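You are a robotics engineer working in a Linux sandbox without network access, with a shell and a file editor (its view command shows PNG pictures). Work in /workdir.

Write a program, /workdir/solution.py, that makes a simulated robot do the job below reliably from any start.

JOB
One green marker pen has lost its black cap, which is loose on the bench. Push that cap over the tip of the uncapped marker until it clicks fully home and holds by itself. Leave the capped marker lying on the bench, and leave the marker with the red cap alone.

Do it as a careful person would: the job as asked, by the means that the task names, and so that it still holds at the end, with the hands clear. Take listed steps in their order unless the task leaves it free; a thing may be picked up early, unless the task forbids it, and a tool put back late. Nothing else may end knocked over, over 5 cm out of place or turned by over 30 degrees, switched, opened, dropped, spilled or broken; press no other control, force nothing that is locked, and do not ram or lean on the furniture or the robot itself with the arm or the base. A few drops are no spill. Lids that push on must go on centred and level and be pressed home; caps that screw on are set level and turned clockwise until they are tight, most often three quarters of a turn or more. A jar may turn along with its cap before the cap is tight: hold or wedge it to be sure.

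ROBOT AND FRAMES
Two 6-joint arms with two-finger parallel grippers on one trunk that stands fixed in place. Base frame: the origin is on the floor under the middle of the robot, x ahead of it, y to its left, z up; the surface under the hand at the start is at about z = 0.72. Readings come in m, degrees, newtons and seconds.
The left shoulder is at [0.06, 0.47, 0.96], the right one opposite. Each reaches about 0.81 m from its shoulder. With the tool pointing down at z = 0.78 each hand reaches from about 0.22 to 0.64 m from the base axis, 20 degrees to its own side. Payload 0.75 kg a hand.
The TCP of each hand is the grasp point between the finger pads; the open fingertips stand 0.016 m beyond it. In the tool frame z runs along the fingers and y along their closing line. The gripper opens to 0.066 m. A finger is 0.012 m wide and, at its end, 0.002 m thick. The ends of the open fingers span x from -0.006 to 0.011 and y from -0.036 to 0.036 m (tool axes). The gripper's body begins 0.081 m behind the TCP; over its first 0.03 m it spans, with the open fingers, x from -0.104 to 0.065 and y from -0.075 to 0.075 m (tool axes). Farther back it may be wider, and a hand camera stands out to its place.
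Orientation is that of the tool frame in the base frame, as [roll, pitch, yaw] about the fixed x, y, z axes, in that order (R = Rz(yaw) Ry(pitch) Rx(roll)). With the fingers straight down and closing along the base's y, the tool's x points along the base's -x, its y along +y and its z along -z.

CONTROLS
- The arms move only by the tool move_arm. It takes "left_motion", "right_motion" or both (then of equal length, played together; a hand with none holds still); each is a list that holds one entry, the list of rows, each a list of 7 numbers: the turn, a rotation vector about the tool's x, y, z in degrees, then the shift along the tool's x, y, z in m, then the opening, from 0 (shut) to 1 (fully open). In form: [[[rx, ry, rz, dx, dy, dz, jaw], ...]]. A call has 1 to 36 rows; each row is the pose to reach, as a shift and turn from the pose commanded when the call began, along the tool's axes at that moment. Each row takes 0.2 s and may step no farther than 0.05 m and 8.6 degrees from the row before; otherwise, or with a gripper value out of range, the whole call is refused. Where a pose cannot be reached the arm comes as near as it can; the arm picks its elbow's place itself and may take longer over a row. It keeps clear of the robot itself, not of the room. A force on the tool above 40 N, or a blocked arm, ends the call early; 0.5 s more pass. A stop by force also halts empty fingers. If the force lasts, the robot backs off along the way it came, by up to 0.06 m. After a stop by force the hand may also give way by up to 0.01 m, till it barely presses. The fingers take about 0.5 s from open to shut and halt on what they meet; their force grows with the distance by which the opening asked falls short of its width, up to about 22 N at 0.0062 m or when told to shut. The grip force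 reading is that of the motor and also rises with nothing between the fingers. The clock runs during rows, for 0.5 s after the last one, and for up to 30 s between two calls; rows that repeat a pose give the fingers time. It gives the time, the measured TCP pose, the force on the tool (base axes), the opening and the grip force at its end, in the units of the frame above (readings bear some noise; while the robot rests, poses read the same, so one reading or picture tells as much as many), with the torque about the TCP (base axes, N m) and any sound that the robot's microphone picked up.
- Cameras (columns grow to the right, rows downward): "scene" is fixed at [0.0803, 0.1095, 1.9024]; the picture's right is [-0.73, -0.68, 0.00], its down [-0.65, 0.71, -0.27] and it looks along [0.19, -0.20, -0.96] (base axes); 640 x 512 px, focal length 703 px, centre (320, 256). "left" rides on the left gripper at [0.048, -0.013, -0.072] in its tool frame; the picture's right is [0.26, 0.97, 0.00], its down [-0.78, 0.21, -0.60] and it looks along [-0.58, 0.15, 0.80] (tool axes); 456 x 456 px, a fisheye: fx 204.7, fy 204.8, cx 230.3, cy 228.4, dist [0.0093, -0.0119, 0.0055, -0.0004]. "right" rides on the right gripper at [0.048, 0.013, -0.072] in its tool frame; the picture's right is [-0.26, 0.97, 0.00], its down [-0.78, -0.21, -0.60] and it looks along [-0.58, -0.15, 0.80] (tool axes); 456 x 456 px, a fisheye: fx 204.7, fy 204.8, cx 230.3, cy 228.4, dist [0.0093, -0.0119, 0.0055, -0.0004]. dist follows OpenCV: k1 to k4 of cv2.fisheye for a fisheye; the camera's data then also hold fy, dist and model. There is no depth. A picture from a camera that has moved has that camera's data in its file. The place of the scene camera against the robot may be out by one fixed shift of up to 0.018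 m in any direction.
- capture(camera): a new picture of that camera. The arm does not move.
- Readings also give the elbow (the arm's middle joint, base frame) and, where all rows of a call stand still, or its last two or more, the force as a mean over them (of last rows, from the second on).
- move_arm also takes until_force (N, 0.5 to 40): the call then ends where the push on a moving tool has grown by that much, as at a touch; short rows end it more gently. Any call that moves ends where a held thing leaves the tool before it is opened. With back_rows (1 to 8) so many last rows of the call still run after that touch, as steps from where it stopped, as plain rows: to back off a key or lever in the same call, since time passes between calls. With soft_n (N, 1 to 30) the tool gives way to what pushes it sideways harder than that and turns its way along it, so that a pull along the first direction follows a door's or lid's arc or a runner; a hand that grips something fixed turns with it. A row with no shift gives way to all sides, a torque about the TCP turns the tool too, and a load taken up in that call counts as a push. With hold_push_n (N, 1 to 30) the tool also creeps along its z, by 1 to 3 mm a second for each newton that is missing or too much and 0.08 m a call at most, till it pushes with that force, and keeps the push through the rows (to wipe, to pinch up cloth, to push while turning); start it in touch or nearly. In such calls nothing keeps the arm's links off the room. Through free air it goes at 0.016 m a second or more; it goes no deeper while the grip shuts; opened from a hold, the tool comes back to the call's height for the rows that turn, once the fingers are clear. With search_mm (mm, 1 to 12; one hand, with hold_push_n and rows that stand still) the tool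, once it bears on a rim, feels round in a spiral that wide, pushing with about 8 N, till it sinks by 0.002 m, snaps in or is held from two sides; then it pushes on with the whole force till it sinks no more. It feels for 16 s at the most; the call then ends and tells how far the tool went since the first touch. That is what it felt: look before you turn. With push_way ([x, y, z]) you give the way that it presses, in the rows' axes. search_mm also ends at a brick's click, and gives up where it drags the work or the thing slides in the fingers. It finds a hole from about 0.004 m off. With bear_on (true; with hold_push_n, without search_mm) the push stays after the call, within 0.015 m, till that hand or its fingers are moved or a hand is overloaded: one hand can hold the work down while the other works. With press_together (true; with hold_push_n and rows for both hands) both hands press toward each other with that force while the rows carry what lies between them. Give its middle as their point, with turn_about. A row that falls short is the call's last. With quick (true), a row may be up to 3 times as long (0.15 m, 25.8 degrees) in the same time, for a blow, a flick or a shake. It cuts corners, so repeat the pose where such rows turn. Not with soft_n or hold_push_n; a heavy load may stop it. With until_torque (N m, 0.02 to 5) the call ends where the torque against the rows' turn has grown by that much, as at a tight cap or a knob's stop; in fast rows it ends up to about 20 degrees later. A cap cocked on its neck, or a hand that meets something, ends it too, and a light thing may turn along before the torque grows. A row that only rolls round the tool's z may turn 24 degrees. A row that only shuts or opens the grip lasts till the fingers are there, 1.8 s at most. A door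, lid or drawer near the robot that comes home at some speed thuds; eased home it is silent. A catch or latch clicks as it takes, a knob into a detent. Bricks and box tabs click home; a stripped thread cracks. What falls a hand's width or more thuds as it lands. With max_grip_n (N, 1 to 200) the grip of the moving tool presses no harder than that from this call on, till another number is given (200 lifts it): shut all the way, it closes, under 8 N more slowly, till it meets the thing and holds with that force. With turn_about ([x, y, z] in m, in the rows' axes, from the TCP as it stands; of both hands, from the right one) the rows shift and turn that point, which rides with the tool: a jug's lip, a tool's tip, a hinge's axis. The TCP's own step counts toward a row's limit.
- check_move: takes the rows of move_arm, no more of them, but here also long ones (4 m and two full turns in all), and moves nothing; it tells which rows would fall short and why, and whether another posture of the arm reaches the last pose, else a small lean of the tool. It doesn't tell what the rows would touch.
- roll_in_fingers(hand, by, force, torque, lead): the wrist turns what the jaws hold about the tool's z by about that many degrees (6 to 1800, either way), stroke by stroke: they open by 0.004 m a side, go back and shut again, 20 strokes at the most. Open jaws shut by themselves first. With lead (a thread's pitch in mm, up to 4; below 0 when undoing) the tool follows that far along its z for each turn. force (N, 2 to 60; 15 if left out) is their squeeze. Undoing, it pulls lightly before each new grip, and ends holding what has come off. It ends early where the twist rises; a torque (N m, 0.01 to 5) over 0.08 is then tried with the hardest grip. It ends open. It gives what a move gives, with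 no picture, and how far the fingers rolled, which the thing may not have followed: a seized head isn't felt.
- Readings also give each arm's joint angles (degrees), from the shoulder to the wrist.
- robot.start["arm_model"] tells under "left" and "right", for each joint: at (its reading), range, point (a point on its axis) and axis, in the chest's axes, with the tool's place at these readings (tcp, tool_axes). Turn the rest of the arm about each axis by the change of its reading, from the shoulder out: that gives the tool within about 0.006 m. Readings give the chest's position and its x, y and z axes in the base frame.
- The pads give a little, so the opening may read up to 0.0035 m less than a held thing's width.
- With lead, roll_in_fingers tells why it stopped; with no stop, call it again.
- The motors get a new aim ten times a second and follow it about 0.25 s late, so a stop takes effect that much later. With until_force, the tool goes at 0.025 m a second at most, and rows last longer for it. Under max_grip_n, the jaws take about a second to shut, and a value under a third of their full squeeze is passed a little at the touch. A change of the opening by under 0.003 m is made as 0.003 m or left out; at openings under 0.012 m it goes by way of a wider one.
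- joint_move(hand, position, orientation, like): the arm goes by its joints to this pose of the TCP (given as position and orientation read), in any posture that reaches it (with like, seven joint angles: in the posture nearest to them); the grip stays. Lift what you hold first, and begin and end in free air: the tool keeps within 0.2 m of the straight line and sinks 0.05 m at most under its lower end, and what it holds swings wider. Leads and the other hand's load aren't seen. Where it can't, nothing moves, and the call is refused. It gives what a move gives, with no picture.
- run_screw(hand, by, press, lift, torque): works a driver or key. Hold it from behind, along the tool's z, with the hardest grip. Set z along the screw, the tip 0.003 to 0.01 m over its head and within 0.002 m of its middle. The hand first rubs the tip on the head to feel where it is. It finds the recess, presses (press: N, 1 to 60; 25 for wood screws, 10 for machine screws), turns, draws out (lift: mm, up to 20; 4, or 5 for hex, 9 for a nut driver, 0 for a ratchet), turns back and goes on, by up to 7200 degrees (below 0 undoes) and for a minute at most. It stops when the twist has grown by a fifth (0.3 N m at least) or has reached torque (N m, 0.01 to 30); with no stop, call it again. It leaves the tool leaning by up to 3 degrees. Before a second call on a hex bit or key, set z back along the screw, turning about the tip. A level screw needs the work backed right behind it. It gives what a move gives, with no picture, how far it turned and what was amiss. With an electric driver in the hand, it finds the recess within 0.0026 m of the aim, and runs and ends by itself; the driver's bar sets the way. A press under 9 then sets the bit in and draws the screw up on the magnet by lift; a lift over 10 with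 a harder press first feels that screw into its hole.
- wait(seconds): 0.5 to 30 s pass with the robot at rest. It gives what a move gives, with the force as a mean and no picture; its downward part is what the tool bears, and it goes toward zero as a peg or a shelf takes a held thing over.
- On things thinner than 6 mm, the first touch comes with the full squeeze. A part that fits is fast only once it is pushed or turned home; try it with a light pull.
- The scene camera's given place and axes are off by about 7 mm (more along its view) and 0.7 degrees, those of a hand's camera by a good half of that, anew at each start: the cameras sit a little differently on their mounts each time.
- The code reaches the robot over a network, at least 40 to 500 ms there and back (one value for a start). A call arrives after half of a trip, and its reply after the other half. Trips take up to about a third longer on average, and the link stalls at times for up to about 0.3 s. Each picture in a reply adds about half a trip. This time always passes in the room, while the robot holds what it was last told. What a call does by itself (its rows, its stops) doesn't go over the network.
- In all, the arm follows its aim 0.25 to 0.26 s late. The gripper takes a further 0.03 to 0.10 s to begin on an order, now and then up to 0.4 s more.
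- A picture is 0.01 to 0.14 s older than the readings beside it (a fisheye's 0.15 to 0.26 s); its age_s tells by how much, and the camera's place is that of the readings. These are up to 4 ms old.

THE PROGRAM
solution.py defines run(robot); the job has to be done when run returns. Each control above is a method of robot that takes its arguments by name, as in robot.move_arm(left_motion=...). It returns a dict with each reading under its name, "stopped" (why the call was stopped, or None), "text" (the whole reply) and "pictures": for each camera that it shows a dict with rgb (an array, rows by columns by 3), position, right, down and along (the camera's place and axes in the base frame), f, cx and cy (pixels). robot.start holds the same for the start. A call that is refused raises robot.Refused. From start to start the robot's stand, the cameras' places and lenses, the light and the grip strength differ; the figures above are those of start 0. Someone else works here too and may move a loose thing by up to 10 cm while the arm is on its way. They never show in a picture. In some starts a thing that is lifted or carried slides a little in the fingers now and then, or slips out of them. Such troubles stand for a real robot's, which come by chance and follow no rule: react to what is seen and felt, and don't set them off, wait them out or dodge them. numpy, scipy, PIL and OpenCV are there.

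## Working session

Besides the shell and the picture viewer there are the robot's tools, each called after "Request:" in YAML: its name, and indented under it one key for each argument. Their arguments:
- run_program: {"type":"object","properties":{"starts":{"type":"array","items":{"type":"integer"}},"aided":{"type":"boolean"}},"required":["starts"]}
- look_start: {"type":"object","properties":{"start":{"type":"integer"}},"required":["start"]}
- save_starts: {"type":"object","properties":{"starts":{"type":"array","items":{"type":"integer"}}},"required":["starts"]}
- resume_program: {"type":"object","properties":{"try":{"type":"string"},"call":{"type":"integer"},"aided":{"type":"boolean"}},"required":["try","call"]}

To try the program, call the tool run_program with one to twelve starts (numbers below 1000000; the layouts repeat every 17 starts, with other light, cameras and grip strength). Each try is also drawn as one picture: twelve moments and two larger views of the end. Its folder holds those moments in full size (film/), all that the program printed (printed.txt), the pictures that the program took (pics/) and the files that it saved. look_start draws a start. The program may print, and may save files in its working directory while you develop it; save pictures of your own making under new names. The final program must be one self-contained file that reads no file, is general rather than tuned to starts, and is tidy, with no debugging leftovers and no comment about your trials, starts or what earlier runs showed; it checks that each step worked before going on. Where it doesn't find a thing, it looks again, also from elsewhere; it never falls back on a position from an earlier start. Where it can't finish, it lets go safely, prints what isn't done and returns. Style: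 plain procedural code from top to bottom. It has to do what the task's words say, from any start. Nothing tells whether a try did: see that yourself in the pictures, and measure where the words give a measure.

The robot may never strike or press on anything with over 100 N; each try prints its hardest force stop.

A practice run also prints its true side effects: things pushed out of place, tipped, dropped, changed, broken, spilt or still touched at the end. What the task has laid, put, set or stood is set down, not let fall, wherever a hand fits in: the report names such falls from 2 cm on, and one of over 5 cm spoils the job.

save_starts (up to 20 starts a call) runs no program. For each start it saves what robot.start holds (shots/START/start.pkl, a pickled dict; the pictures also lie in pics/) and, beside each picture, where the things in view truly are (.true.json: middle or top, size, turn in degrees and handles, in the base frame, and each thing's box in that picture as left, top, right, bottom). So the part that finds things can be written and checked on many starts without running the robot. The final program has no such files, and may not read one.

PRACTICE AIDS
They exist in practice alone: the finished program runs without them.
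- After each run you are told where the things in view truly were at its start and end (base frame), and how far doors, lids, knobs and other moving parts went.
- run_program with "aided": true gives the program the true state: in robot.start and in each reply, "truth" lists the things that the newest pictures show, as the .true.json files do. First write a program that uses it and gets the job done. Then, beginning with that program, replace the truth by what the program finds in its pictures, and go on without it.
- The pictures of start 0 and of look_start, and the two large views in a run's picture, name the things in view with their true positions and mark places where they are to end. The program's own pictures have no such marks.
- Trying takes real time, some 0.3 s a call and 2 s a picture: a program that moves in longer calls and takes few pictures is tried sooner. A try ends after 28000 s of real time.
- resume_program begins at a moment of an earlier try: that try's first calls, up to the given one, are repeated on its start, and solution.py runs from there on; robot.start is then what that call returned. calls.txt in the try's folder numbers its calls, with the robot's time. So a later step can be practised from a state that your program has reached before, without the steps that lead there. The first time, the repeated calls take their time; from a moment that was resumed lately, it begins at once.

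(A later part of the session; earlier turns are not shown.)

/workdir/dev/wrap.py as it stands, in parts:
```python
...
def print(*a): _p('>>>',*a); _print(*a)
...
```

Request:
run_program:
  starts: [70001,70002,70003,70004,70005,70006,70007,70008,70009,70010,70011,70012]

```text
start 70001: the program ran to its end; ended at 137 s after 81 calls; force stops 0; side effects: none; picture: runs/028_start70001/film.png
truly, at the start (base frame, m): black-ink marker pen middle [0.359, 0.111, 0.73], turned -53.0 degrees; marker cap middle [0.35, -0.13, 0.744], turned -90.0 degrees; red-ink marker pen middle [0.535, -0.302, 0.73], turned 168.0 degrees; contents card middle [0.56, -0.2, 0.72], turned -104.0 degrees; contents card middle [0.505, 0.18, 0.72], turned -86.0 degrees; rubber stamp middle [0.515, 0.05, 0.759], turned -82.0 degrees; ink pad middle [0.525, -0.06, 0.726], turned -90.0 degrees; marker cap middle [0.587, -0.313, 0.731], turned 168.0 degrees; ink pad lid middle [0.597, -0.06, 0.732], turned to 170.0 degrees (shut 0.0, open 175.0); label roll middle [0.63, 0.25, 0.771], turned -90.0 degrees; postal scale tare button middle [0.696, -0.128, 0.739], slid to -0.0 (shut 0.0, open 0.002); polythene sleeve middle [0.56, -0.45, 0.72], its own corners [[0.461, -0.385, 0.72], [0.469, -0.525, 0.72], [0.658, -0.515, 0.72], [0.651, -0.375, 0.72]], 100% lying open; print button middle [0.738, 0.125, 0.808], slid to -0.0 (shut 0.0, open 0.003); printer switch middle [0.74, 0.218, 0.809], turned to -10.0 degrees (shut -10.0, open 10.0); postal scale middle [0.78, -0.07, 0.729], turned -88.0 degrees
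truly, at the end (base frame, m): black-ink marker pen middle [0.359, 0.109, 0.73], turned -15.0 degrees; marker cap middle [0.367, 0.161, 0.731], turned -9.0 degrees; contents card middle [0.505, 0.18, 0.72], turned -86.0 degrees; red-ink marker pen middle [0.535, -0.302, 0.73], turned 168.0 degrees; contents card middle [0.56, -0.2, 0.72], turned -104.0 degrees; rubber stamp middle [0.515, 0.05, 0.759], turned -82.0 degrees; ink pad middle [0.525, -0.06, 0.726], turned -90.0 degrees; marker cap middle [0.587, -0.313, 0.731], turned 168.0 degrees; label roll middle [0.63, 0.25, 0.771], turned -90.0 degrees; polythene sleeve middle [0.56, -0.45, 0.72], its own corners [[0.461, -0.385, 0.72], [0.469, -0.525, 0.72], [0.658, -0.515, 0.72], [0.651, -0.375, 0.72]], 100% lying open; ink pad lid middle [0.597, -0.06, 0.732], turned to 170.0 degrees (shut 0.0, open 175.0); postal scale tare button middle [0.696, -0.128, 0.739], slid to -0.0 (shut 0.0, open 0.002)
truly, parts that move: ink pad lid turns from 0 (shut) to 175 (open) degrees: 170 at the start, 170 to 170 on the way, 170 at the end; postal scale tare button slides from 0 (shut) to 2 (open) mm: -0 at the start, -0 to -0 on the way, -0 at the end; print button slides from 0 (shut) to 3 (open) mm: -0 at the start, -0 to -0 on the way, -0 at the end; printer switch turns from -10 (shut) to 10 (open) degrees: -10 at the start, -10 to -10 on the way, -10 at the end
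The cap is on and the marker lies on the bench.

start 70002: the program ran to its end; ended at 148 s after 87 calls; force stops 0; side effects: none; picture: runs/028_start70002/film.png
truly, at the start (base frame, m): black-ink marker pen middle [0.359, 0.111, 0.73], turned -53.0 degrees; marker cap middle [0.35, -0.13, 0.744], turned -90.0 degrees; rubber stamp middle [0.515, 0.05, 0.759], turned -82.0 degrees; contents card middle [0.505, 0.18, 0.72], turned -86.0 degrees; red-ink marker pen middle [0.535, -0.302, 0.73], turned 168.0 degrees; contents card middle [0.56, -0.2, 0.72], turned -104.0 degrees; ink pad middle [0.525, -0.06, 0.726], turned -90.0 degrees; marker cap middle [0.587, -0.313, 0.731], turned 168.0 degrees; label roll middle [0.63, 0.25, 0.771], turned -90.0 degrees; ink pad lid middle [0.597, -0.06, 0.732], turned to 170.0 degrees (shut 0.0, open 175.0); first bench drawer middle [0.416, 0.117, 0.589], slid to 0.0 (shut 0.0, open 0.32); polythene sleeve middle [0.56, -0.45, 0.72], its own corners [[0.461, -0.385, 0.72], [0.469, -0.525, 0.72], [0.658, -0.515, 0.72], [0.651, -0.375, 0.72]], 100% lying open; second bench drawer middle [0.416, -0.32, 0.589], slid to 0.0 (shut 0.0, open 0.32); print button middle [0.738, 0.125, 0.808], slid to -0.0 (shut 0.0, open 0.003); postal scale tare button middle [0.696, -0.128, 0.739], slid to -0.0 (shut 0.0, open 0.002); printer switch middle [0.74, 0.218, 0.809], turned to -10.0 degrees (shut -10.0, open 10.0)
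truly, at the end (base frame, m): black-ink marker pen middle [0.357, 0.108, 0.73], turned -179.0 degrees; marker cap middle [0.364, 0.16, 0.731], turned -7.0 degrees; contents card middle [0.505, 0.18, 0.72], turned -86.0 degrees; red-ink marker pen middle [0.535, -0.302, 0.73], turned 168.0 degrees; contents card middle [0.56, -0.2, 0.72], turned -104.0 degrees; rubber stamp middle [0.515, 0.05, 0.759], turned -82.0 degrees; marker cap middle [0.587, -0.313, 0.731], turned 168.0 degrees; ink pad middle [0.525, -0.06, 0.726], turned -90.0 degrees; label roll middle [0.63, 0.25, 0.771], turned -90.0 degrees; second bench drawer middle [0.416, -0.32, 0.589], slid to 0.0 (shut 0.0, open 0.32); first bench drawer middle [0.416, 0.117, 0.589], slid to 0.0 (shut 0.0, open 0.32); polythene sleeve middle [0.56, -0.45, 0.72], its own corners [[0.461, -0.385, 0.72], [0.469, -0.525, 0.72], [0.658, -0.515, 0.72], [0.651, -0.375, 0.72]], 100% lying open; ink pad lid middle [0.597, -0.06, 0.732], turned to 170.0 degrees (shut 0.0, open 175.0); postal scale tare button middle [0.696, -0.128, 0.739], slid to -0.0 (shut 0.0, open 0.002); sponge middle [0.51, -0.61, 0.736]
truly, parts that move: ink pad lid turns from 0 (shut) to 175 (open) degrees: 170 at the start, 170 to 170 on the way, 170 at the end; first bench drawer slides from 0 (shut) to 320 (open) mm: 0 at the start, 0 to 0 on the way, 0 at the end; second bench drawer slides from 0 (shut) to 320 (open) mm: 0 at the start, 0 to 0 on the way, 0 at the end; print button slides from 0 (shut) to 3 (open) mm: -0 at the start, -0 to -0 on the way, -0 at the end; postal scale tare button slides from 0 (shut) to 2 (open) mm: -0 at the start, -0 to -0 on the way, -0 at the end; printer switch turns from -10 (shut) to 10 (open) degrees: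 -10 at the start, -10 to -10 on the way, -10 at the end
The cap is on and the marker lies on the bench.

start 70003: the program ran to its end; ended at 142 s after 78 calls; force stops 0; side effects: none; picture: runs/028_start70003/film.png
truly, at the start (base frame, m): black-ink marker pen middle [0.359, 0.111, 0.73], turned -53.0 degrees; marker cap middle [0.35, -0.13, 0.744], turned -90.0 degrees; rubber stamp middle [0.515, 0.05, 0.759], turned -82.0 degrees; contents card middle [0.505, 0.18, 0.72], turned -86.0 degrees; ink pad middle [0.525, -0.06, 0.726], turned -90.0 degrees; contents card middle [0.56, -0.2, 0.72], turned -104.0 degrees; red-ink marker pen middle [0.535, -0.302, 0.73], turned 168.0 degrees; label roll middle [0.63, 0.25, 0.771], turned -90.0 degrees; ink pad lid middle [0.597, -0.06, 0.732], turned to 170.0 degrees (shut 0.0, open 175.0); marker cap middle [0.587, -0.313, 0.731], turned 168.0 degrees; first bench drawer middle [0.416, 0.117, 0.589], slid to 0.0 (shut 0.0, open 0.32); print button middle [0.738, 0.125, 0.808], slid to -0.0 (shut 0.0, open 0.003); printer switch middle [0.74, 0.218, 0.809], turned to -10.0 degrees (shut -10.0, open 10.0); second bench drawer middle [0.416, -0.32, 0.589], slid to 0.0 (shut 0.0, open 0.32); polythene sleeve middle [0.56, -0.45, 0.72], its own corners [[0.461, -0.385, 0.72], [0.469, -0.525, 0.72], [0.658, -0.515, 0.72], [0.651, -0.375, 0.72]], 100% lying open; label printer middle [0.819, 0.17, 0.762], turned -90.0 degrees
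truly, at the end (base frame, m): black-ink marker pen middle [0.361, 0.109, 0.73], turned -12.0 degrees; marker cap middle [0.368, 0.161, 0.731], turned -7.0 degrees; contents card middle [0.505, 0.18, 0.72], turned -86.0 degrees; red-ink marker pen middle [0.535, -0.302, 0.73], turned 168.0 degrees; contents card middle [0.56, -0.2, 0.72], turned -104.0 degrees; rubber stamp middle [0.515, 0.05, 0.759], turned -82.0 degrees; marker cap middle [0.587, -0.313, 0.731], turned 168.0 degrees; ink pad middle [0.525, -0.06, 0.726], turned -90.0 degrees; label roll middle [0.63, 0.25, 0.771], turned -90.0 degrees; second bench drawer middle [0.416, -0.32, 0.589], slid to 0.0 (shut 0.0, open 0.32); first bench drawer middle [0.416, 0.117, 0.589], slid to 0.0 (shut 0.0, open 0.32); polythene sleeve middle [0.56, -0.45, 0.72], its own corners [[0.461, -0.385, 0.72], [0.469, -0.525, 0.72], [0.658, -0.515, 0.72], [0.651, -0.375, 0.72]], 100% lying open; ink pad lid middle [0.597, -0.06, 0.732], turned to 170.0 degrees (shut 0.0, open 175.0); sponge middle [0.51, -0.61, 0.736]
truly, parts that move: ink pad lid turns from 0 (shut) to 175 (open) degrees: 170 at the start, 170 to 170 on the way, 170 at the end; first bench drawer slides from 0 (shut) to 320 (open) mm: 0 at the start, 0 to 0 on the way, 0 at the end; print button slides from 0 (shut) to 3 (open) mm: -0 at the start, -0 to -0 on the way, -0 at the end; printer switch turns from -10 (shut) to 10 (open) degrees: -10 at the start, -10 to -10 on the way, -10 at the end; second bench drawer slides from 0 (shut) to 320 (open) mm: 0 at the start, 0 to 0 on the way, 0 at the end; postal scale tare button slides from 0 (shut) to 2 (open) mm: -0 at the start, -0 to -0 on the way, -0 at the end
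The cap is on and the marker lies on the bench.

start 70004: the program ran to its end; ended at 138 s after 84 calls; force stops 0; side effects: none; picture: runs/028_start70004/film.png
truly, at the start (base frame, m): black-ink marker pen middle [0.359, 0.111, 0.73], turned -53.0 degrees; marker cap middle [0.35, -0.13, 0.744], turned -90.0 degrees; contents card middle [0.505, 0.18, 0.72], turned -86.0 degrees; rubber stamp middle [0.515, 0.05, 0.759], turned -82.0 degrees; label roll middle [0.63, 0.25, 0.771], turned -90.0 degrees; ink pad middle [0.525, -0.06, 0.726], turned -90.0 degrees; contents card middle [0.56, -0.2, 0.72], turned -104.0 degrees; red-ink marker pen middle [0.535, -0.302, 0.73], turned 168.0 degrees; ink pad lid middle [0.597, -0.06, 0.732], turned to 170.0 degrees (shut 0.0, open 175.0); printer switch middle [0.74, 0.218, 0.809], turned to -10.0 degrees (shut -10.0, open 10.0); print button middle [0.738, 0.125, 0.808], slid to -0.0 (shut 0.0, open 0.003); first bench drawer middle [0.416, 0.117, 0.589], slid to 0.0 (shut 0.0, open 0.32); marker cap middle [0.587, -0.313, 0.731], turned 168.0 degrees
truly, at the end (base frame, m): black-ink marker pen middle [0.358, 0.107, 0.73], turned -40.0 degrees; marker cap middle [0.366, 0.159, 0.731], turned -8.0 degrees; contents card middle [0.505, 0.18, 0.72], turned -86.0 degrees; red-ink marker pen middle [0.535, -0.302, 0.73], turned 168.0 degrees; contents card middle [0.56, -0.2, 0.72], turned -104.0 degrees; rubber stamp middle [0.515, 0.05, 0.759], turned -82.0 degrees; ink pad middle [0.525, -0.06, 0.726], turned -90.0 degrees; marker cap middle [0.587, -0.313, 0.731], turned 168.0 degrees; label roll middle [0.63, 0.25, 0.771], turned -90.0 degrees; second bench drawer middle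 [0.416, -0.32, 0.589], slid to 0.0 (shut 0.0, open 0.32); first bench drawer middle [0.416, 0.117, 0.589], slid to 0.0 (shut 0.0, open 0.32); polythene sleeve middle [0.56, -0.45, 0.72], its own corners [[0.461, -0.385, 0.72], [0.469, -0.525, 0.72], [0.658, -0.515, 0.72], [0.651, -0.375, 0.72]], 100% lying open; ink pad lid middle [0.597, -0.06, 0.732], turned to 170.0 degrees (shut 0.0, open 175.0); postal scale tare button middle [0.696, -0.128, 0.739], slid to -0.0 (shut 0.0, open 0.002); print button middle [0.738, 0.125, 0.808], slid to -0.0 (shut 0.0, open 0.003); sponge middle [0.51, -0.61, 0.736]
truly, parts that move: ink pad lid turns from 0 (shut) to 175 (open) degrees: 170 at the start, 170 to 170 on the way, 170 at the end; printer switch turns from -10 (shut) to 10 (open) degrees: -10 at the start, -10 to -10 on the way, -10 at the end; print button slides from 0 (shut) to 3 (open) mm: -0 at the start, -0 to -0 on the way, -0 at the end; first bench drawer slides from 0 (shut) to 320 (open) mm: 0 at the start, 0 to 0 on the way, 0 at the end; second bench drawer slides from 0 (shut) to 320 (open) mm: 0 at the start, 0 to 0 on the way, 0 at the end; postal scale tare button slides from 0 (shut) to 2 (open) mm: -0 at the start, -0 to -0 on the way, -0 at the end
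The cap is on and the marker lies on the bench.

start 70005: the program ran to its end; ended at 132 s after 80 calls; force stops 0; side effects: none; picture: runs/028_start70005/film.png
truly, at the start (base frame, m): black-ink marker pen middle [0.359, 0.111, 0.73], turned -53.0 degrees; marker cap middle [0.35, -0.13, 0.744], turned -90.0 degrees; ink pad middle [0.525, -0.06, 0.726], turned -90.0 degrees; contents card middle [0.56, -0.2, 0.72], turned -104.0 degrees; rubber stamp middle [0.515, 0.05, 0.759], turned -82.0 degrees; red-ink marker pen middle [0.535, -0.302, 0.73], turned 168.0 degrees; contents card middle [0.505, 0.18, 0.72], turned -86.0 degrees; ink pad lid middle [0.597, -0.06, 0.732], turned to 170.0 degrees (shut 0.0, open 175.0); marker cap middle [0.587, -0.313, 0.731], turned 168.0 degrees; postal scale tare button middle [0.696, -0.128, 0.739], slid to -0.0 (shut 0.0, open 0.002); label roll middle [0.63, 0.25, 0.771], turned -90.0 degrees; polythene sleeve middle [0.56, -0.45, 0.72], its own corners [[0.461, -0.385, 0.72], [0.469, -0.525, 0.72], [0.658, -0.515, 0.72], [0.651, -0.375, 0.72]], 100% lying open; print button middle [0.738, 0.125, 0.808], slid to -0.0 (shut 0.0, open 0.003)
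truly, at the end (base frame, m): black-ink marker pen middle [0.358, 0.108, 0.73], turned -12.0 degrees; marker cap middle [0.366, 0.16, 0.73], turned -9.0 degrees; contents card middle [0.505, 0.18, 0.72], turned -86.0 degrees; red-ink marker pen middle [0.535, -0.302, 0.73], turned 168.0 degrees; contents card middle [0.56, -0.2, 0.72], turned -104.0 degrees; rubber stamp middle [0.515, 0.05, 0.759], turned -82.0 degrees; ink pad middle [0.525, -0.06, 0.726], turned -90.0 degrees; label roll middle [0.63, 0.25, 0.771], turned -90.0 degrees; marker cap middle [0.587, -0.313, 0.731], turned 168.0 degrees; ink pad lid middle [0.597, -0.06, 0.732], turned to 170.0 degrees (shut 0.0, open 175.0); polythene sleeve middle [0.56, -0.45, 0.72], its own corners [[0.461, -0.385, 0.72], [0.469, -0.525, 0.72], [0.658, -0.515, 0.72], [0.651, -0.375, 0.72]], 100% lying open; postal scale tare button middle [0.696, -0.128, 0.739], slid to -0.0 (shut 0.0, open 0.002)
truly, parts that move: ink pad lid turns from 0 (shut) to 175 (open) degrees: 170 at the start, 170 to 170 on the way, 170 at the end; postal scale tare button slides from 0 (shut) to 2 (open) mm: -0 at the start, -0 to -0 on the way, -0 at the end; print button slides from 0 (shut) to 3 (open) mm: -0 at the start, -0 to -0 on the way, -0 at the end; printer switch turns from -10 (shut) to 10 (open) degrees: -10 at the start, -10 to -10 on the way, -10 at the end
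The cap is on and the marker lies on the bench.

start 70006: the program ran to its end; ended at 132 s after 75 calls; force stops 0; side effects: none; picture: runs/028_start70006/film.png
truly, at the start (base frame, m): black-ink marker pen middle [0.359, 0.061, 0.73], turned -53.0 degrees; marker cap middle [0.35, -0.18, 0.744], turned -90.0 degrees; rubber stamp middle [0.515, 0.0, 0.759], turned -82.0 degrees; contents card middle [0.505, 0.13, 0.72], turned -86.0 degrees; ink pad middle [0.525, -0.11, 0.726], turned -90.0 degrees; red-ink marker pen middle [0.535, -0.352, 0.73], turned 168.0 degrees; contents card middle [0.56, -0.25, 0.72], turned -104.0 degrees; ink pad lid middle [0.597, -0.11, 0.732], turned to 170.0 degrees (shut 0.0, open 175.0); marker cap middle [0.587, -0.363, 0.731], turned 168.0 degrees; label roll middle [0.63, 0.2, 0.771], turned -90.0 degrees; postal scale tare button middle [0.696, -0.178, 0.739], slid to -0.0 (shut 0.0, open 0.002); first bench drawer middle [0.416, 0.067, 0.589], slid to 0.0 (shut 0.0, open 0.32)
truly, at the end (base frame, m): black-ink marker pen middle [0.36, 0.059, 0.73], turned -15.0 degrees; marker cap middle [0.369, 0.112, 0.731], turned -9.0 degrees; contents card middle [0.505, 0.13, 0.72], turned -86.0 degrees; red-ink marker pen middle [0.535, -0.352, 0.73], turned 168.0 degrees; contents card middle [0.56, -0.25, 0.72], turned -104.0 degrees; ink pad middle [0.525, -0.11, 0.726], turned -90.0 degrees; label roll middle [0.63, 0.2, 0.771], turned -90.0 degrees; marker cap middle [0.587, -0.363, 0.731], turned 168.0 degrees; rubber stamp middle [0.515, 0.0, 0.759], turned -82.0 degrees; ink pad lid middle [0.597, -0.11, 0.732], turned to 170.0 degrees (shut 0.0, open 175.0); second bench drawer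 middle [0.416, -0.37, 0.589], slid to 0.0 (shut 0.0, open 0.32); first bench drawer middle [0.416, 0.067, 0.589], slid to 0.0 (shut 0.0, open 0.32); polythene sleeve middle [0.56, -0.5, 0.72], its own corners [[0.461, -0.435, 0.72], [0.469, -0.575, 0.72], [0.658, -0.565, 0.72], [0.651, -0.425, 0.72]], 100% lying open; postal scale tare button middle [0.696, -0.178, 0.739], slid to -0.0 (shut 0.0, open 0.002)
truly, parts that move: ink pad lid turns from 0 (shut) to 175 (open) degrees: 170 at the start, 170 to 170 on the way, 170 at the end; postal scale tare button slides from 0 (shut) to 2 (open) mm: -0 at the start, -0 to -0 on the way, -0 at the end; first bench drawer slides from 0 (shut) to 320 (open) mm: 0 at the start, 0 to 0 on the way, 0 at the end; second bench drawer slides from 0 (shut) to 320 (open) mm: 0 at the start, 0 to 0 on the way, 0 at the end; printer switch turns from -10 (shut) to 10 (open) degrees: -10 at the start, -10 to -10 on the way, -10 at the end; print button slides from 0 (shut) to 3 (open) mm: -0 at the start, -0 to -0 on the way, -0 at the end
The cap is on and the marker lies on the bench.

start 70007: the program ran to its end; ended at 136 s after 83 calls; force stops 0; side effects: none; picture: runs/028_start70007/film.png
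truly, at the start (base frame, m): black-ink marker pen middle [0.359, 0.161, 0.73], turned -53.0 degrees; marker cap middle [0.35, -0.08, 0.744], turned -90.0 degrees; ink pad middle [0.525, -0.01, 0.726], turned -90.0 degrees; contents card middle [0.56, -0.15, 0.72], turned -104.0 degrees; contents card middle [0.505, 0.23, 0.72], turned -86.0 degrees; red-ink marker pen middle [0.535, -0.252, 0.73], turned 168.0 degrees; rubber stamp middle [0.515, 0.1, 0.759], turned -82.0 degrees; ink pad lid middle [0.597, -0.01, 0.732], turned to 170.0 degrees (shut 0.0, open 175.0); marker cap middle [0.587, -0.263, 0.731], turned 168.0 degrees; label roll middle [0.63, 0.3, 0.771], turned -90.0 degrees; second bench drawer middle [0.416, -0.27, 0.589], slid to 0.0 (shut 0.0, open 0.32); first bench drawer middle [0.416, 0.167, 0.589], slid to 0.0 (shut 0.0, open 0.32); polythene sleeve middle [0.56, -0.4, 0.72], its own corners [[0.461, -0.335, 0.72], [0.469, -0.475, 0.72], [0.658, -0.465, 0.72], [0.651, -0.325, 0.72]], 100% lying open; print button middle [0.738, 0.175, 0.808], slid to -0.0 (shut 0.0, open 0.003); printer switch middle [0.74, 0.268, 0.809], turned to -10.0 degrees (shut -10.0, open 10.0)
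truly, at the end (base frame, m): black-ink marker pen middle [0.355, 0.159, 0.73], turned -132.0 degrees; marker cap middle [0.362, 0.212, 0.731], turned -8.0 degrees; contents card middle [0.505, 0.23, 0.72], turned -86.0 degrees; red-ink marker pen middle [0.535, -0.252, 0.73], turned 168.0 degrees; rubber stamp middle [0.515, 0.1, 0.759], turned -82.0 degrees; contents card middle [0.56, -0.15, 0.72], turned -104.0 degrees; marker cap middle [0.587, -0.263, 0.731], turned 168.0 degrees; second bench drawer middle [0.416, -0.27, 0.589], slid to 0.0 (shut 0.0, open 0.32); first bench drawer middle [0.416, 0.167, 0.589], slid to 0.0 (shut 0.0, open 0.32); label roll middle [0.63, 0.3, 0.771], turned -90.0 degrees; polythene sleeve middle [0.56, -0.4, 0.72], its own corners [[0.461, -0.335, 0.72], [0.469, -0.475, 0.72], [0.658, -0.465, 0.72], [0.651, -0.325, 0.72]], 100% lying open; ink pad middle [0.525, -0.01, 0.726], turned -90.0 degrees; ink pad lid middle [0.597, -0.01, 0.732], turned to 170.0 degrees (shut 0.0, open 175.0); sponge middle [0.51, -0.56, 0.736]
truly, parts that move: ink pad lid turns from 0 (shut) to 175 (open) degrees: 170 at the start, 170 to 170 on the way, 170 at the end; second bench drawer slides from 0 (shut) to 320 (open) mm: 0 at the start, 0 to 0 on the way, 0 at the end; first bench drawer slides from 0 (shut) to 320 (open) mm: 0 at the start, 0 to 0 on the way, 0 at the end; print button slides from 0 (shut) to 3 (open) mm: -0 at the start, -0 to -0 on the way, -0 at the end; printer switch turns from -10 (shut) to 10 (open) degrees: -10 at the start, -10 to -10 on the way, -10 at the end; postal scale tare button slides from 0 (shut) to 2 (open) mm: -0 at the start, -0 to -0 on the way, -0 at the end
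The cap is on and the marker lies on the bench.

start 70008: the program ran to its end; ended at 151 s after 76 calls; force stops 0; side effects: none; picture: runs/028_start70008/film.png
truly, at the start (base frame, m): black-ink marker pen middle [0.359, 0.111, 0.73], turned -53.0 degrees; marker cap middle [0.35, -0.13, 0.744], turned -90.0 degrees; rubber stamp middle [0.515, 0.05, 0.759], turned -82.0 degrees; contents card middle [0.505, 0.18, 0.72], turned -86.0 degrees; ink pad middle [0.525, -0.06, 0.726], turned -90.0 degrees; contents card middle [0.56, -0.2, 0.72], turned -104.0 degrees; red-ink marker pen middle [0.535, -0.302, 0.73], turned 168.0 degrees; ink pad lid middle [0.597, -0.06, 0.732], turned to 170.0 degrees (shut 0.0, open 175.0); label roll middle [0.63, 0.25, 0.771], turned -90.0 degrees; marker cap middle [0.587, -0.313, 0.731], turned 168.0 degrees
truly, at the end (base frame, m): black-ink marker pen middle [0.36, 0.109, 0.73], turned -12.0 degrees; marker cap middle [0.368, 0.161, 0.73], turned -9.0 degrees; contents card middle [0.505, 0.18, 0.72], turned -86.0 degrees; red-ink marker pen middle [0.535, -0.302, 0.73], turned 168.0 degrees; contents card middle [0.56, -0.2, 0.72], turned -104.0 degrees; rubber stamp middle [0.515, 0.05, 0.759], turned -82.0 degrees; ink pad middle [0.525, -0.06, 0.726], turned -90.0 degrees; marker cap middle [0.587, -0.313, 0.731], turned 168.0 degrees; label roll middle [0.63, 0.25, 0.771], turned -90.0 degrees; polythene sleeve middle [0.56, -0.45, 0.72], its own corners [[0.461, -0.385, 0.72], [0.469, -0.525, 0.72], [0.658, -0.515, 0.72], [0.651, -0.375, 0.72]], 100% lying open; ink pad lid middle [0.597, -0.06, 0.732], turned to 170.0 degrees (shut 0.0, open 175.0); postal scale tare button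 middle [0.696, -0.128, 0.739], slid to -0.0 (shut 0.0, open 0.002); sponge middle [0.51, -0.61, 0.736]
truly, parts that move: ink pad lid turns from 0 (shut) to 175 (open) degrees: 170 at the start, 170 to 170 on the way, 170 at the end; postal scale tare button slides from 0 (shut) to 2 (open) mm: -0 at the start, -0 to -0 on the way, -0 at the end; printer switch turns from -10 (shut) to 10 (open) degrees: -10 at the start, -10 to -10 on the way, -10 at the end; print button slides from 0 (shut) to 3 (open) mm: -0 at the start, -0 to -0 on the way, -0 at the end
The cap is on and the marker lies on the bench.

start 70009: the program ran to its end; ended at 165 s after 83 calls; force stops 0; side effects: none; picture: runs/028_start70009/film.png
truly, at the start (base frame, m): black-ink marker pen middle [0.359, 0.061, 0.73], turned -53.0 degrees; rubber stamp middle [0.515, 0.0, 0.759], turned -82.0 degrees; contents card middle [0.505, 0.13, 0.72], turned -86.0 degrees; red-ink marker pen middle [0.535, -0.352, 0.73], turned 168.0 degrees; marker cap middle [0.587, -0.363, 0.731], turned 168.0 degrees; label roll middle [0.63, 0.2, 0.771], turned -90.0 degrees; contents card middle [0.56, -0.25, 0.72], turned -104.0 degrees; ink pad middle [0.525, -0.11, 0.726], turned -90.0 degrees; marker cap middle [0.35, -0.18, 0.744], turned -90.0 degrees; polythene sleeve middle [0.56, -0.5, 0.72], its own corners [[0.461, -0.435, 0.72], [0.469, -0.575, 0.72], [0.658, -0.565, 0.72], [0.651, -0.425, 0.72]], 100% lying open; ink pad lid middle [0.597, -0.11, 0.732], turned to 170.0 degrees (shut 0.0, open 175.0); print button middle [0.738, 0.075, 0.808], slid to -0.0 (shut 0.0, open 0.003); printer switch middle [0.74, 0.168, 0.809], turned to -10.0 degrees (shut -10.0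, open 10.0); postal scale tare button middle [0.696, -0.178, 0.739], slid to -0.0 (shut 0.0, open 0.002); sponge middle [0.51, -0.66, 0.736]; label printer middle [0.819, 0.12, 0.762], turned -90.0 degrees
truly, at the end (base frame, m): black-ink marker pen middle [0.359, 0.068, 0.73], turned -12.0 degrees; marker cap middle [0.368, 0.12, 0.73], turned -10.0 degrees; contents card middle [0.505, 0.13, 0.72], turned -86.0 degrees; red-ink marker pen middle [0.535, -0.352, 0.73], turned 168.0 degrees; contents card middle [0.56, -0.25, 0.72], turned -104.0 degrees; ink pad middle [0.525, -0.11, 0.726], turned -90.0 degrees; label roll middle [0.63, 0.2, 0.771], turned -90.0 degrees; marker cap middle [0.587, -0.363, 0.731], turned 168.0 degrees; rubber stamp middle [0.515, 0.0, 0.759], turned -82.0 degrees; ink pad lid middle [0.597, -0.11, 0.732], turned to 170.0 degrees (shut 0.0, open 175.0); polythene sleeve middle [0.56, -0.5, 0.72], its own corners [[0.461, -0.435, 0.72], [0.469, -0.575, 0.72], [0.658, -0.565, 0.72], [0.651, -0.425, 0.72]], 100% lying open; postal scale tare button middle [0.696, -0.178, 0.739], slid to -0.0 (shut 0.0, open 0.002)
truly, parts that move: ink pad lid turns from 0 (shut) to 175 (open) degrees: 170 at the start, 170 to 170 on the way, 170 at the end; print button slides from 0 (shut) to 3 (open) mm: -0 at the start, -0 to -0 on the way, -0 at the end; printer switch turns from -10 (shut) to 10 (open) degrees: -10 at the start, -10 to -10 on the way, -10 at the end; postal scale tare button slides from 0 (shut) to 2 (open) mm: -0 at the start, -0 to -0 on the way, -0 at the end
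The cap is on and the marker lies on the bench.

start 70010: the program ran to its end; ended at 125 s after 77 calls; force stops 0; side effects: none; picture: runs/028_start70010/film.png
truly, at the start (base frame, m): black-ink marker pen middle [0.359, 0.161, 0.73], turned -53.0 degrees; marker cap middle [0.35, -0.08, 0.744], turned -90.0 degrees; rubber stamp middle [0.515, 0.1, 0.759], turned -82.0 degrees; red-ink marker pen middle [0.535, -0.252, 0.73], turned 168.0 degrees; contents card middle [0.56, -0.15, 0.72], turned -104.0 degrees; contents card middle [0.505, 0.23, 0.72], turned -86.0 degrees; ink pad middle [0.525, -0.01, 0.726], turned -90.0 degrees; marker cap middle [0.587, -0.263, 0.731], turned 168.0 degrees; ink pad lid middle [0.597, -0.01, 0.732], turned to 170.0 degrees (shut 0.0, open 175.0); label roll middle [0.63, 0.3, 0.771], turned -90.0 degrees; postal scale tare button middle [0.696, -0.078, 0.739], slid to -0.0 (shut 0.0, open 0.002); second bench drawer middle [0.416, -0.27, 0.589], slid to 0.0 (shut 0.0, open 0.32); first bench drawer middle [0.416, 0.167, 0.589], slid to 0.0 (shut 0.0, open 0.32); polythene sleeve middle [0.56, -0.4, 0.72], its own corners [[0.461, -0.335, 0.72], [0.469, -0.475, 0.72], [0.658, -0.465, 0.72], [0.651, -0.325, 0.72]], 100% lying open; print button middle [0.738, 0.175, 0.808], slid to -0.0 (shut 0.0, open 0.003); printer switch middle [0.74, 0.268, 0.809], turned to -10.0 degrees (shut -10.0, open 10.0)
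truly, at the end (base frame, m): black-ink marker pen middle [0.358, 0.159, 0.73], turned -39.0 degrees; marker cap middle [0.365, 0.211, 0.731], turned -8.0 degrees; contents card middle [0.505, 0.23, 0.72], turned -86.0 degrees; red-ink marker pen middle [0.535, -0.252, 0.73], turned 168.0 degrees; rubber stamp middle [0.515, 0.1, 0.759], turned -82.0 degrees; contents card middle [0.56, -0.15, 0.72], turned -104.0 degrees; marker cap middle [0.587, -0.263, 0.731], turned 168.0 degrees; second bench drawer middle [0.416, -0.27, 0.589], slid to 0.0 (shut 0.0, open 0.32); label roll middle [0.63, 0.3, 0.771], turned -90.0 degrees; first bench drawer middle [0.416, 0.167, 0.589], slid to 0.0 (shut 0.0, open 0.32); polythene sleeve middle [0.56, -0.4, 0.72], its own corners [[0.461, -0.335, 0.72], [0.469, -0.475, 0.72], [0.658, -0.465, 0.72], [0.651, -0.325, 0.72]], 100% lying open; ink pad middle [0.525, -0.01, 0.726], turned -90.0 degrees; ink pad lid middle [0.597, -0.01, 0.732], turned to 170.0 degrees (shut 0.0, open 175.0); sponge middle [0.51, -0.56, 0.736]; postal scale tare button middle [0.696, -0.078, 0.739], slid to -0.0 (shut 0.0, open 0.002)
truly, parts that move: ink pad lid turns from 0 (shut) to 175 (open) degrees: 170 at the start, 170 to 170 on the way, 170 at the end; postal scale tare button slides from 0 (shut) to 2 (open) mm: -0 at the start, -0 to -0 on the way, -0 at the end; second bench drawer slides from 0 (shut) to 320 (open) mm: 0 at the start, 0 to 0 on the way, 0 at the end; first bench drawer slides from 0 (shut) to 320 (open) mm: 0 at the start, 0 to 0 on the way, 0 at the end; print button slides from 0 (shut) to 3 (open) mm: -0 at the start, -0 to -0 on the way, -0 at the end; printer switch turns from -10 (shut) to 10 (open) degrees: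 -10 at the start, -10 to -10 on the way, -10 at the end
The cap is on and the marker lies on the bench.

start 70011: the program ran to its end; ended at 156 s after 86 calls; force stops 0; side effects: none; picture: runs/028_start70011/film.png
truly, at the start (base frame, m): black-ink marker pen middle [0.359, 0.111, 0.73], turned -53.0 degrees; marker cap middle [0.35, -0.13, 0.744], turned -90.0 degrees; red-ink marker pen middle [0.535, -0.302, 0.73], turned 168.0 degrees; contents card middle [0.56, -0.2, 0.72], turned -104.0 degrees; ink pad middle [0.525, -0.06, 0.726], turned -90.0 degrees; ink pad lid middle [0.597, -0.06, 0.732], turned to 170.0 degrees (shut 0.0, open 175.0); marker cap middle [0.587, -0.313, 0.731], turned 168.0 degrees; rubber stamp middle [0.515, 0.05, 0.759], turned -82.0 degrees; contents card middle [0.505, 0.18, 0.72], turned -86.0 degrees; second bench drawer middle [0.416, -0.32, 0.589], slid to 0.0 (shut 0.0, open 0.32); polythene sleeve middle [0.56, -0.45, 0.72], its own corners [[0.461, -0.385, 0.72], [0.469, -0.525, 0.72], [0.658, -0.515, 0.72], [0.651, -0.375, 0.72]], 100% lying open; label roll middle [0.63, 0.25, 0.771], turned -90.0 degrees
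truly, at the end (base frame, m): black-ink marker pen middle [0.357, 0.111, 0.73], turned 180.0 degrees; marker cap middle [0.364, 0.164, 0.731], turned -7.0 degrees; contents card middle [0.505, 0.18, 0.72], turned -86.0 degrees; red-ink marker pen middle [0.535, -0.302, 0.73], turned 168.0 degrees; contents card middle [0.56, -0.2, 0.72], turned -104.0 degrees; rubber stamp middle [0.515, 0.05, 0.759], turned -82.0 degrees; ink pad middle [0.525, -0.06, 0.726], turned -90.0 degrees; marker cap middle [0.587, -0.313, 0.731], turned 168.0 degrees; label roll middle [0.63, 0.25, 0.771], turned -90.0 degrees; second bench drawer middle [0.416, -0.32, 0.589], slid to 0.0 (shut 0.0, open 0.32); first bench drawer middle [0.416, 0.117, 0.589], slid to 0.0 (shut 0.0, open 0.32); polythene sleeve middle [0.56, -0.45, 0.72], its own corners [[0.461, -0.385, 0.72], [0.469, -0.525, 0.72], [0.658, -0.515, 0.72], [0.651, -0.375, 0.72]], 100% lying open; ink pad lid middle [0.597, -0.06, 0.732], turned to 170.0 degrees (shut 0.0, open 175.0); sponge middle [0.51, -0.61, 0.736]
truly, parts that move: ink pad lid turns from 0 (shut) to 175 (open) degrees: 170 at the start, 170 to 170 on the way, 170 at the end; second bench drawer slides from 0 (shut) to 320 (open) mm: 0 at the start, 0 to 0 on the way, 0 at the end; first bench drawer slides from 0 (shut) to 320 (open) mm: 0 at the start, 0 to 0 on the way, 0 at the end; printer switch turns from -10 (shut) to 10 (open) degrees: -10 at the start, -10 to -10 on the way, -10 at the end; print button slides from 0 (shut) to 3 (open) mm: -0 at the start, -0 to -0 on the way, -0 at the end; postal scale tare button slides from 0 (shut) to 2 (open) mm: -0 at the start, -0 to -0 on the way, -0 at the end
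The cap is on and the marker lies on the bench.

start 70012: the program ran to its end; ended at 135 s after 86 calls; force stops 0; side effects: none; picture: runs/028_start70012/film.png
truly, at the start (base frame, m): black-ink marker pen middle [0.359, 0.061, 0.73], turned -53.0 degrees; rubber stamp middle [0.515, 0.0, 0.759], turned -82.0 degrees; contents card middle [0.505, 0.13, 0.72], turned -86.0 degrees; marker cap middle [0.35, -0.18, 0.744], turned -90.0 degrees; red-ink marker pen middle [0.535, -0.352, 0.73], turned 168.0 degrees; contents card middle [0.56, -0.25, 0.72], turned -104.0 degrees; marker cap middle [0.587, -0.363, 0.731], turned 168.0 degrees; label roll middle [0.63, 0.2, 0.771], turned -90.0 degrees; ink pad middle [0.525, -0.11, 0.726], turned -90.0 degrees; ink pad lid middle [0.597, -0.11, 0.732], turned to 170.0 degrees (shut 0.0, open 175.0); postal scale tare button middle [0.696, -0.178, 0.739], slid to -0.0 (shut 0.0, open 0.002); print button middle [0.738, 0.075, 0.808], slid to -0.0 (shut 0.0, open 0.003); polythene sleeve middle [0.56, -0.5, 0.72], its own corners [[0.461, -0.435, 0.72], [0.469, -0.575, 0.72], [0.659, -0.565, 0.72], [0.651, -0.425, 0.72]], 100% lying open; printer switch middle [0.74, 0.168, 0.809], turned to -10.0 degrees (shut -10.0, open 10.0); label printer middle [0.818, 0.12, 0.762], turned -90.0 degrees; postal scale middle [0.78, -0.12, 0.729], turned -88.0 degrees
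truly, at the end (base frame, m): black-ink marker pen middle [0.358, 0.06, 0.73], turned -174.0 degrees; marker cap middle [0.364, 0.112, 0.731], turned -7.0 degrees; contents card middle [0.505, 0.13, 0.72], turned -86.0 degrees; red-ink marker pen middle [0.535, -0.352, 0.73], turned 168.0 degrees; contents card middle [0.56, -0.25, 0.72], turned -104.0 degrees; ink pad middle [0.525, -0.11, 0.726], turned -90.0 degrees; marker cap middle [0.587, -0.363, 0.731], turned 168.0 degrees; label roll middle [0.63, 0.2, 0.771], turned -90.0 degrees; ink pad lid middle [0.597, -0.11, 0.732], turned to 170.0 degrees (shut 0.0, open 175.0); rubber stamp middle [0.515, 0.0, 0.759], turned -82.0 degrees; polythene sleeve middle [0.56, -0.5, 0.72], its own corners [[0.461, -0.435, 0.72], [0.469, -0.575, 0.72], [0.659, -0.565, 0.72], [0.651, -0.425, 0.72]], 100% lying open; postal scale tare button middle [0.696, -0.178, 0.739], slid to -0.0 (shut 0.0, open 0.002)
truly, parts that move: ink pad lid turns from 0 (shut) to 175 (open) degrees: 170 at the start, 170 to 170 on the way, 170 at the end; postal scale tare button slides from 0 (shut) to 2 (open) mm: -0 at the start, -0 to -0 on the way, -0 at the end; print button slides from 0 (shut) to 3 (open) mm: -0 at the start, -0 to -0 on the way, -0 at the end; printer switch turns from -10 (shut) to 10 (open) degrees: -10 at the start, -10 to -10 on the way, -10 at the end
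The cap is on and the marker lies on the bench.
```

View /workdir/runs/028_start70009/film.png

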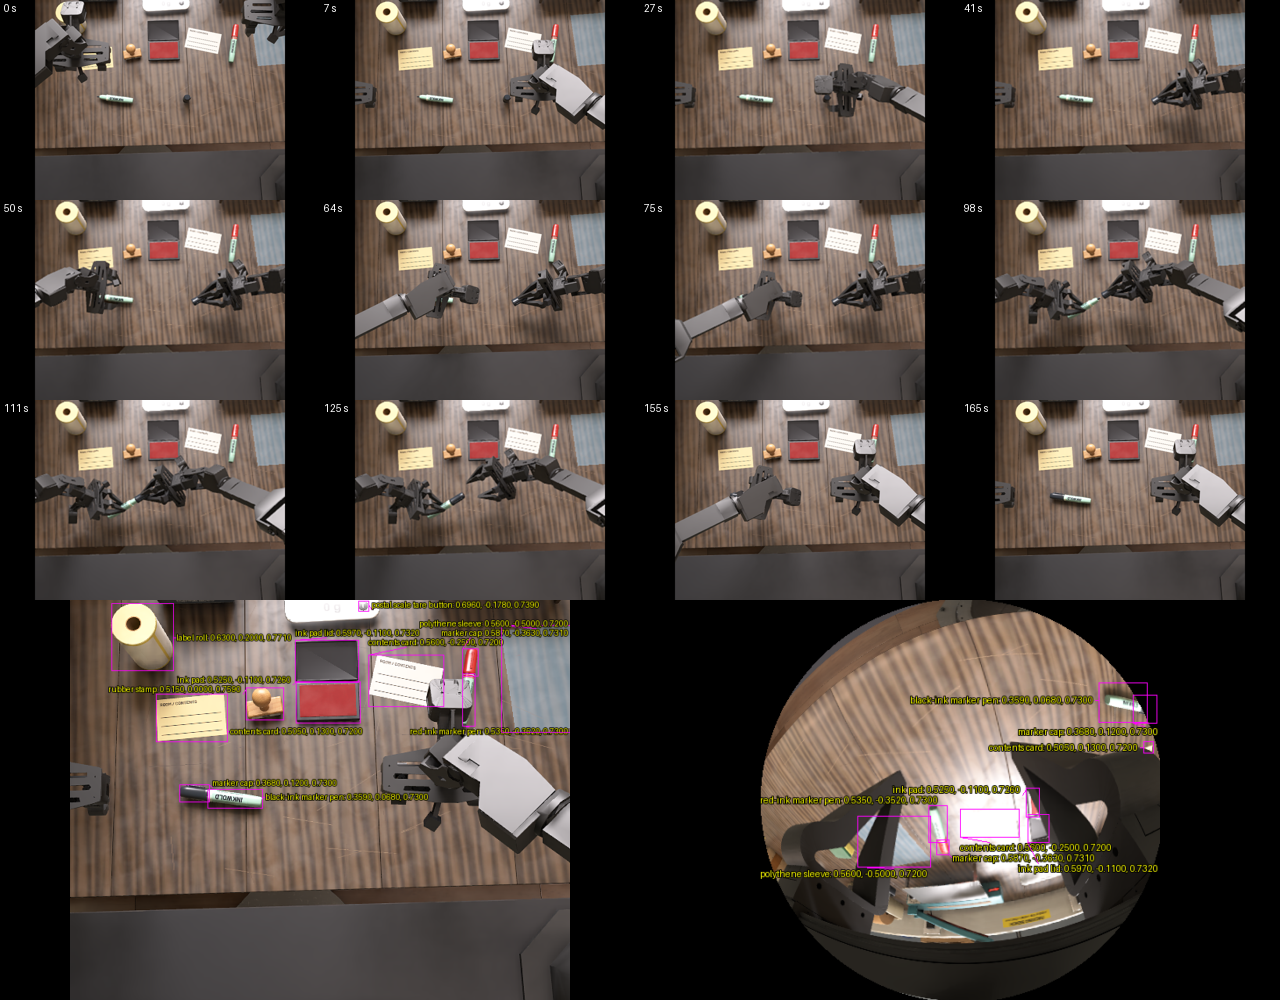

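```bash
cd /workdir; cmp solution.py dev/final_candidate_1.py && echo same; ls runs/028_start70009 runs/028_start70009/film; ls runs/028_start70009/pics | tail -6; for d in runs/028_*; do echo $d $(cat $d/printed.txt | tr '\n' '|'); done; sed -n 60,85p runs/028_start70009/calls.txt | cut -c1-200; cat dev/mont.py
```

```text
same
runs/028_start70009:
calls.txt
film
film.png
pics
printed.txt
solution.py

runs/028_start70009/film:
00_0s.png
01_7s.png
02_27s.png
03_41s.png
04_50s.png
05_64s.png
06_75s.png
07_98s.png
08_111s.png
09_125s.png
10_155s.png
11_165s.png
093_left.json
093_left.png
099_scene.json
099_scene.png
100_left.json
100_left.png
runs/028_start70001 The cap is on and the marker lies on the bench.|
runs/028_start70002 The cap is on and the marker lies on the bench.|
runs/028_start70003 The cap is on and the marker lies on the bench.|
runs/028_start70004 The cap is on and the marker lies on the bench.|
runs/028_start70005 The cap is on and the marker lies on the bench.|
runs/028_start70006 The cap is on and the marker lies on the bench.|
runs/028_start70007 The cap is on and the marker lies on the bench.|
runs/028_start70008 The cap is on and the marker lies on the bench.|
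runs/028_start70009 The cap is on and the marker lies on the bench.|
runs/028_start70010 The cap is on and the marker lies on the bench.|
runs/028_start70011 The cap is on and the marker lies on the bench.|
runs/028_start70012 The cap is on and the marker lies on the bench.|
60 109.3 s capture
61 111.2 s move_arm
62 112.2 s move_arm
63 112.6 s capture
64 113.1 s capture
65 114.8 s move_arm
66 116.2 s move_arm
67 119.0 s move_arm
68 120.7 s move_arm
69 122.5 s move_arm
70 125.4 s move_arm
71 129.5 s move_arm
72 137.7 s move_arm
73 140.9 s move_arm
74 141.3 s capture
75 144.3 s move_arm
76 144.6 s capture
77 148.5 s move_arm
78 150.0 s move_arm
79 152.4 s move_arm
80 155.1 s move_arm
81 155.4 s capture
82 155.9 s capture
83 164.9 s move_arm
import sys, numpy as np, cv2
out,cols,sc=sys.argv[1],int(sys.argv[2]),float(sys.argv[3])
ims=[cv2.resize(cv2.imread(f),None,fx=sc,fy=sc,interpolation=cv2.INTER_CUBIC if sc>=1 else cv2.INTER_AREA) for f in sys.argv[4:]]
H=max(i.shape[0] for i in ims);W=max(i.shape[1] for i in ims)
M=np.zeros((H*((len(ims)+cols-1)//cols),W*cols,3),np.uint8)
for j,i in enumerate(ims): M[(j//cols)*H:(j//cols)*H+i.shape[0],(j%cols)*W:(j%cols)*W+i.shape[1]]=i
cv2.imwrite(out,M)
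```

```bash
cd /workdir; fs=""; for d in runs/028_*; do fs="$fs $(ls $d/pics/*_left.png | tail -1)"; done; python dev/mont.py view/final028.png 4 0.85 $fs
python - <<'E'
import numpy as np
ends=[([0.359,0.109],[0.367,0.161]),([0.357,0.108],[0.364,0.16]),([0.361,0.109],[0.368,0.161]),([0.358,0.107],[0.366,0.159]),([0.358,0.108],[0.366,0.16]),([0.36,0.059],[0.369,0.112]),([0.355,0.159],[0.362,0.212]),([0.36,0.109],[0.368,0.161]),([0.359,0.068],[0.368,0.12]),([0.358,0.159],[0.365,0.211]),([0.357,0.111],[0.364,0.164]),([0.358,0.06],[0.364,0.112])]
print([round(1e3*np.linalg.norm(np.subtract(a,b)),1) for a,b in ends])
print('red marker, factory-capped:',1e3*np.hypot(0.587-0.535,0.313-0.302))
E
```

```text
[np.float64(52.6), np.float64(52.5), np.float64(52.5), np.float64(52.6), np.float64(52.6), np.float64(53.8), np.float64(53.5), np.float64(52.6), np.float64(52.8), np.float64(52.5), np.float64(53.5), np.float64(52.3)]
red marker, factory-capped: 53.15072906367318
```

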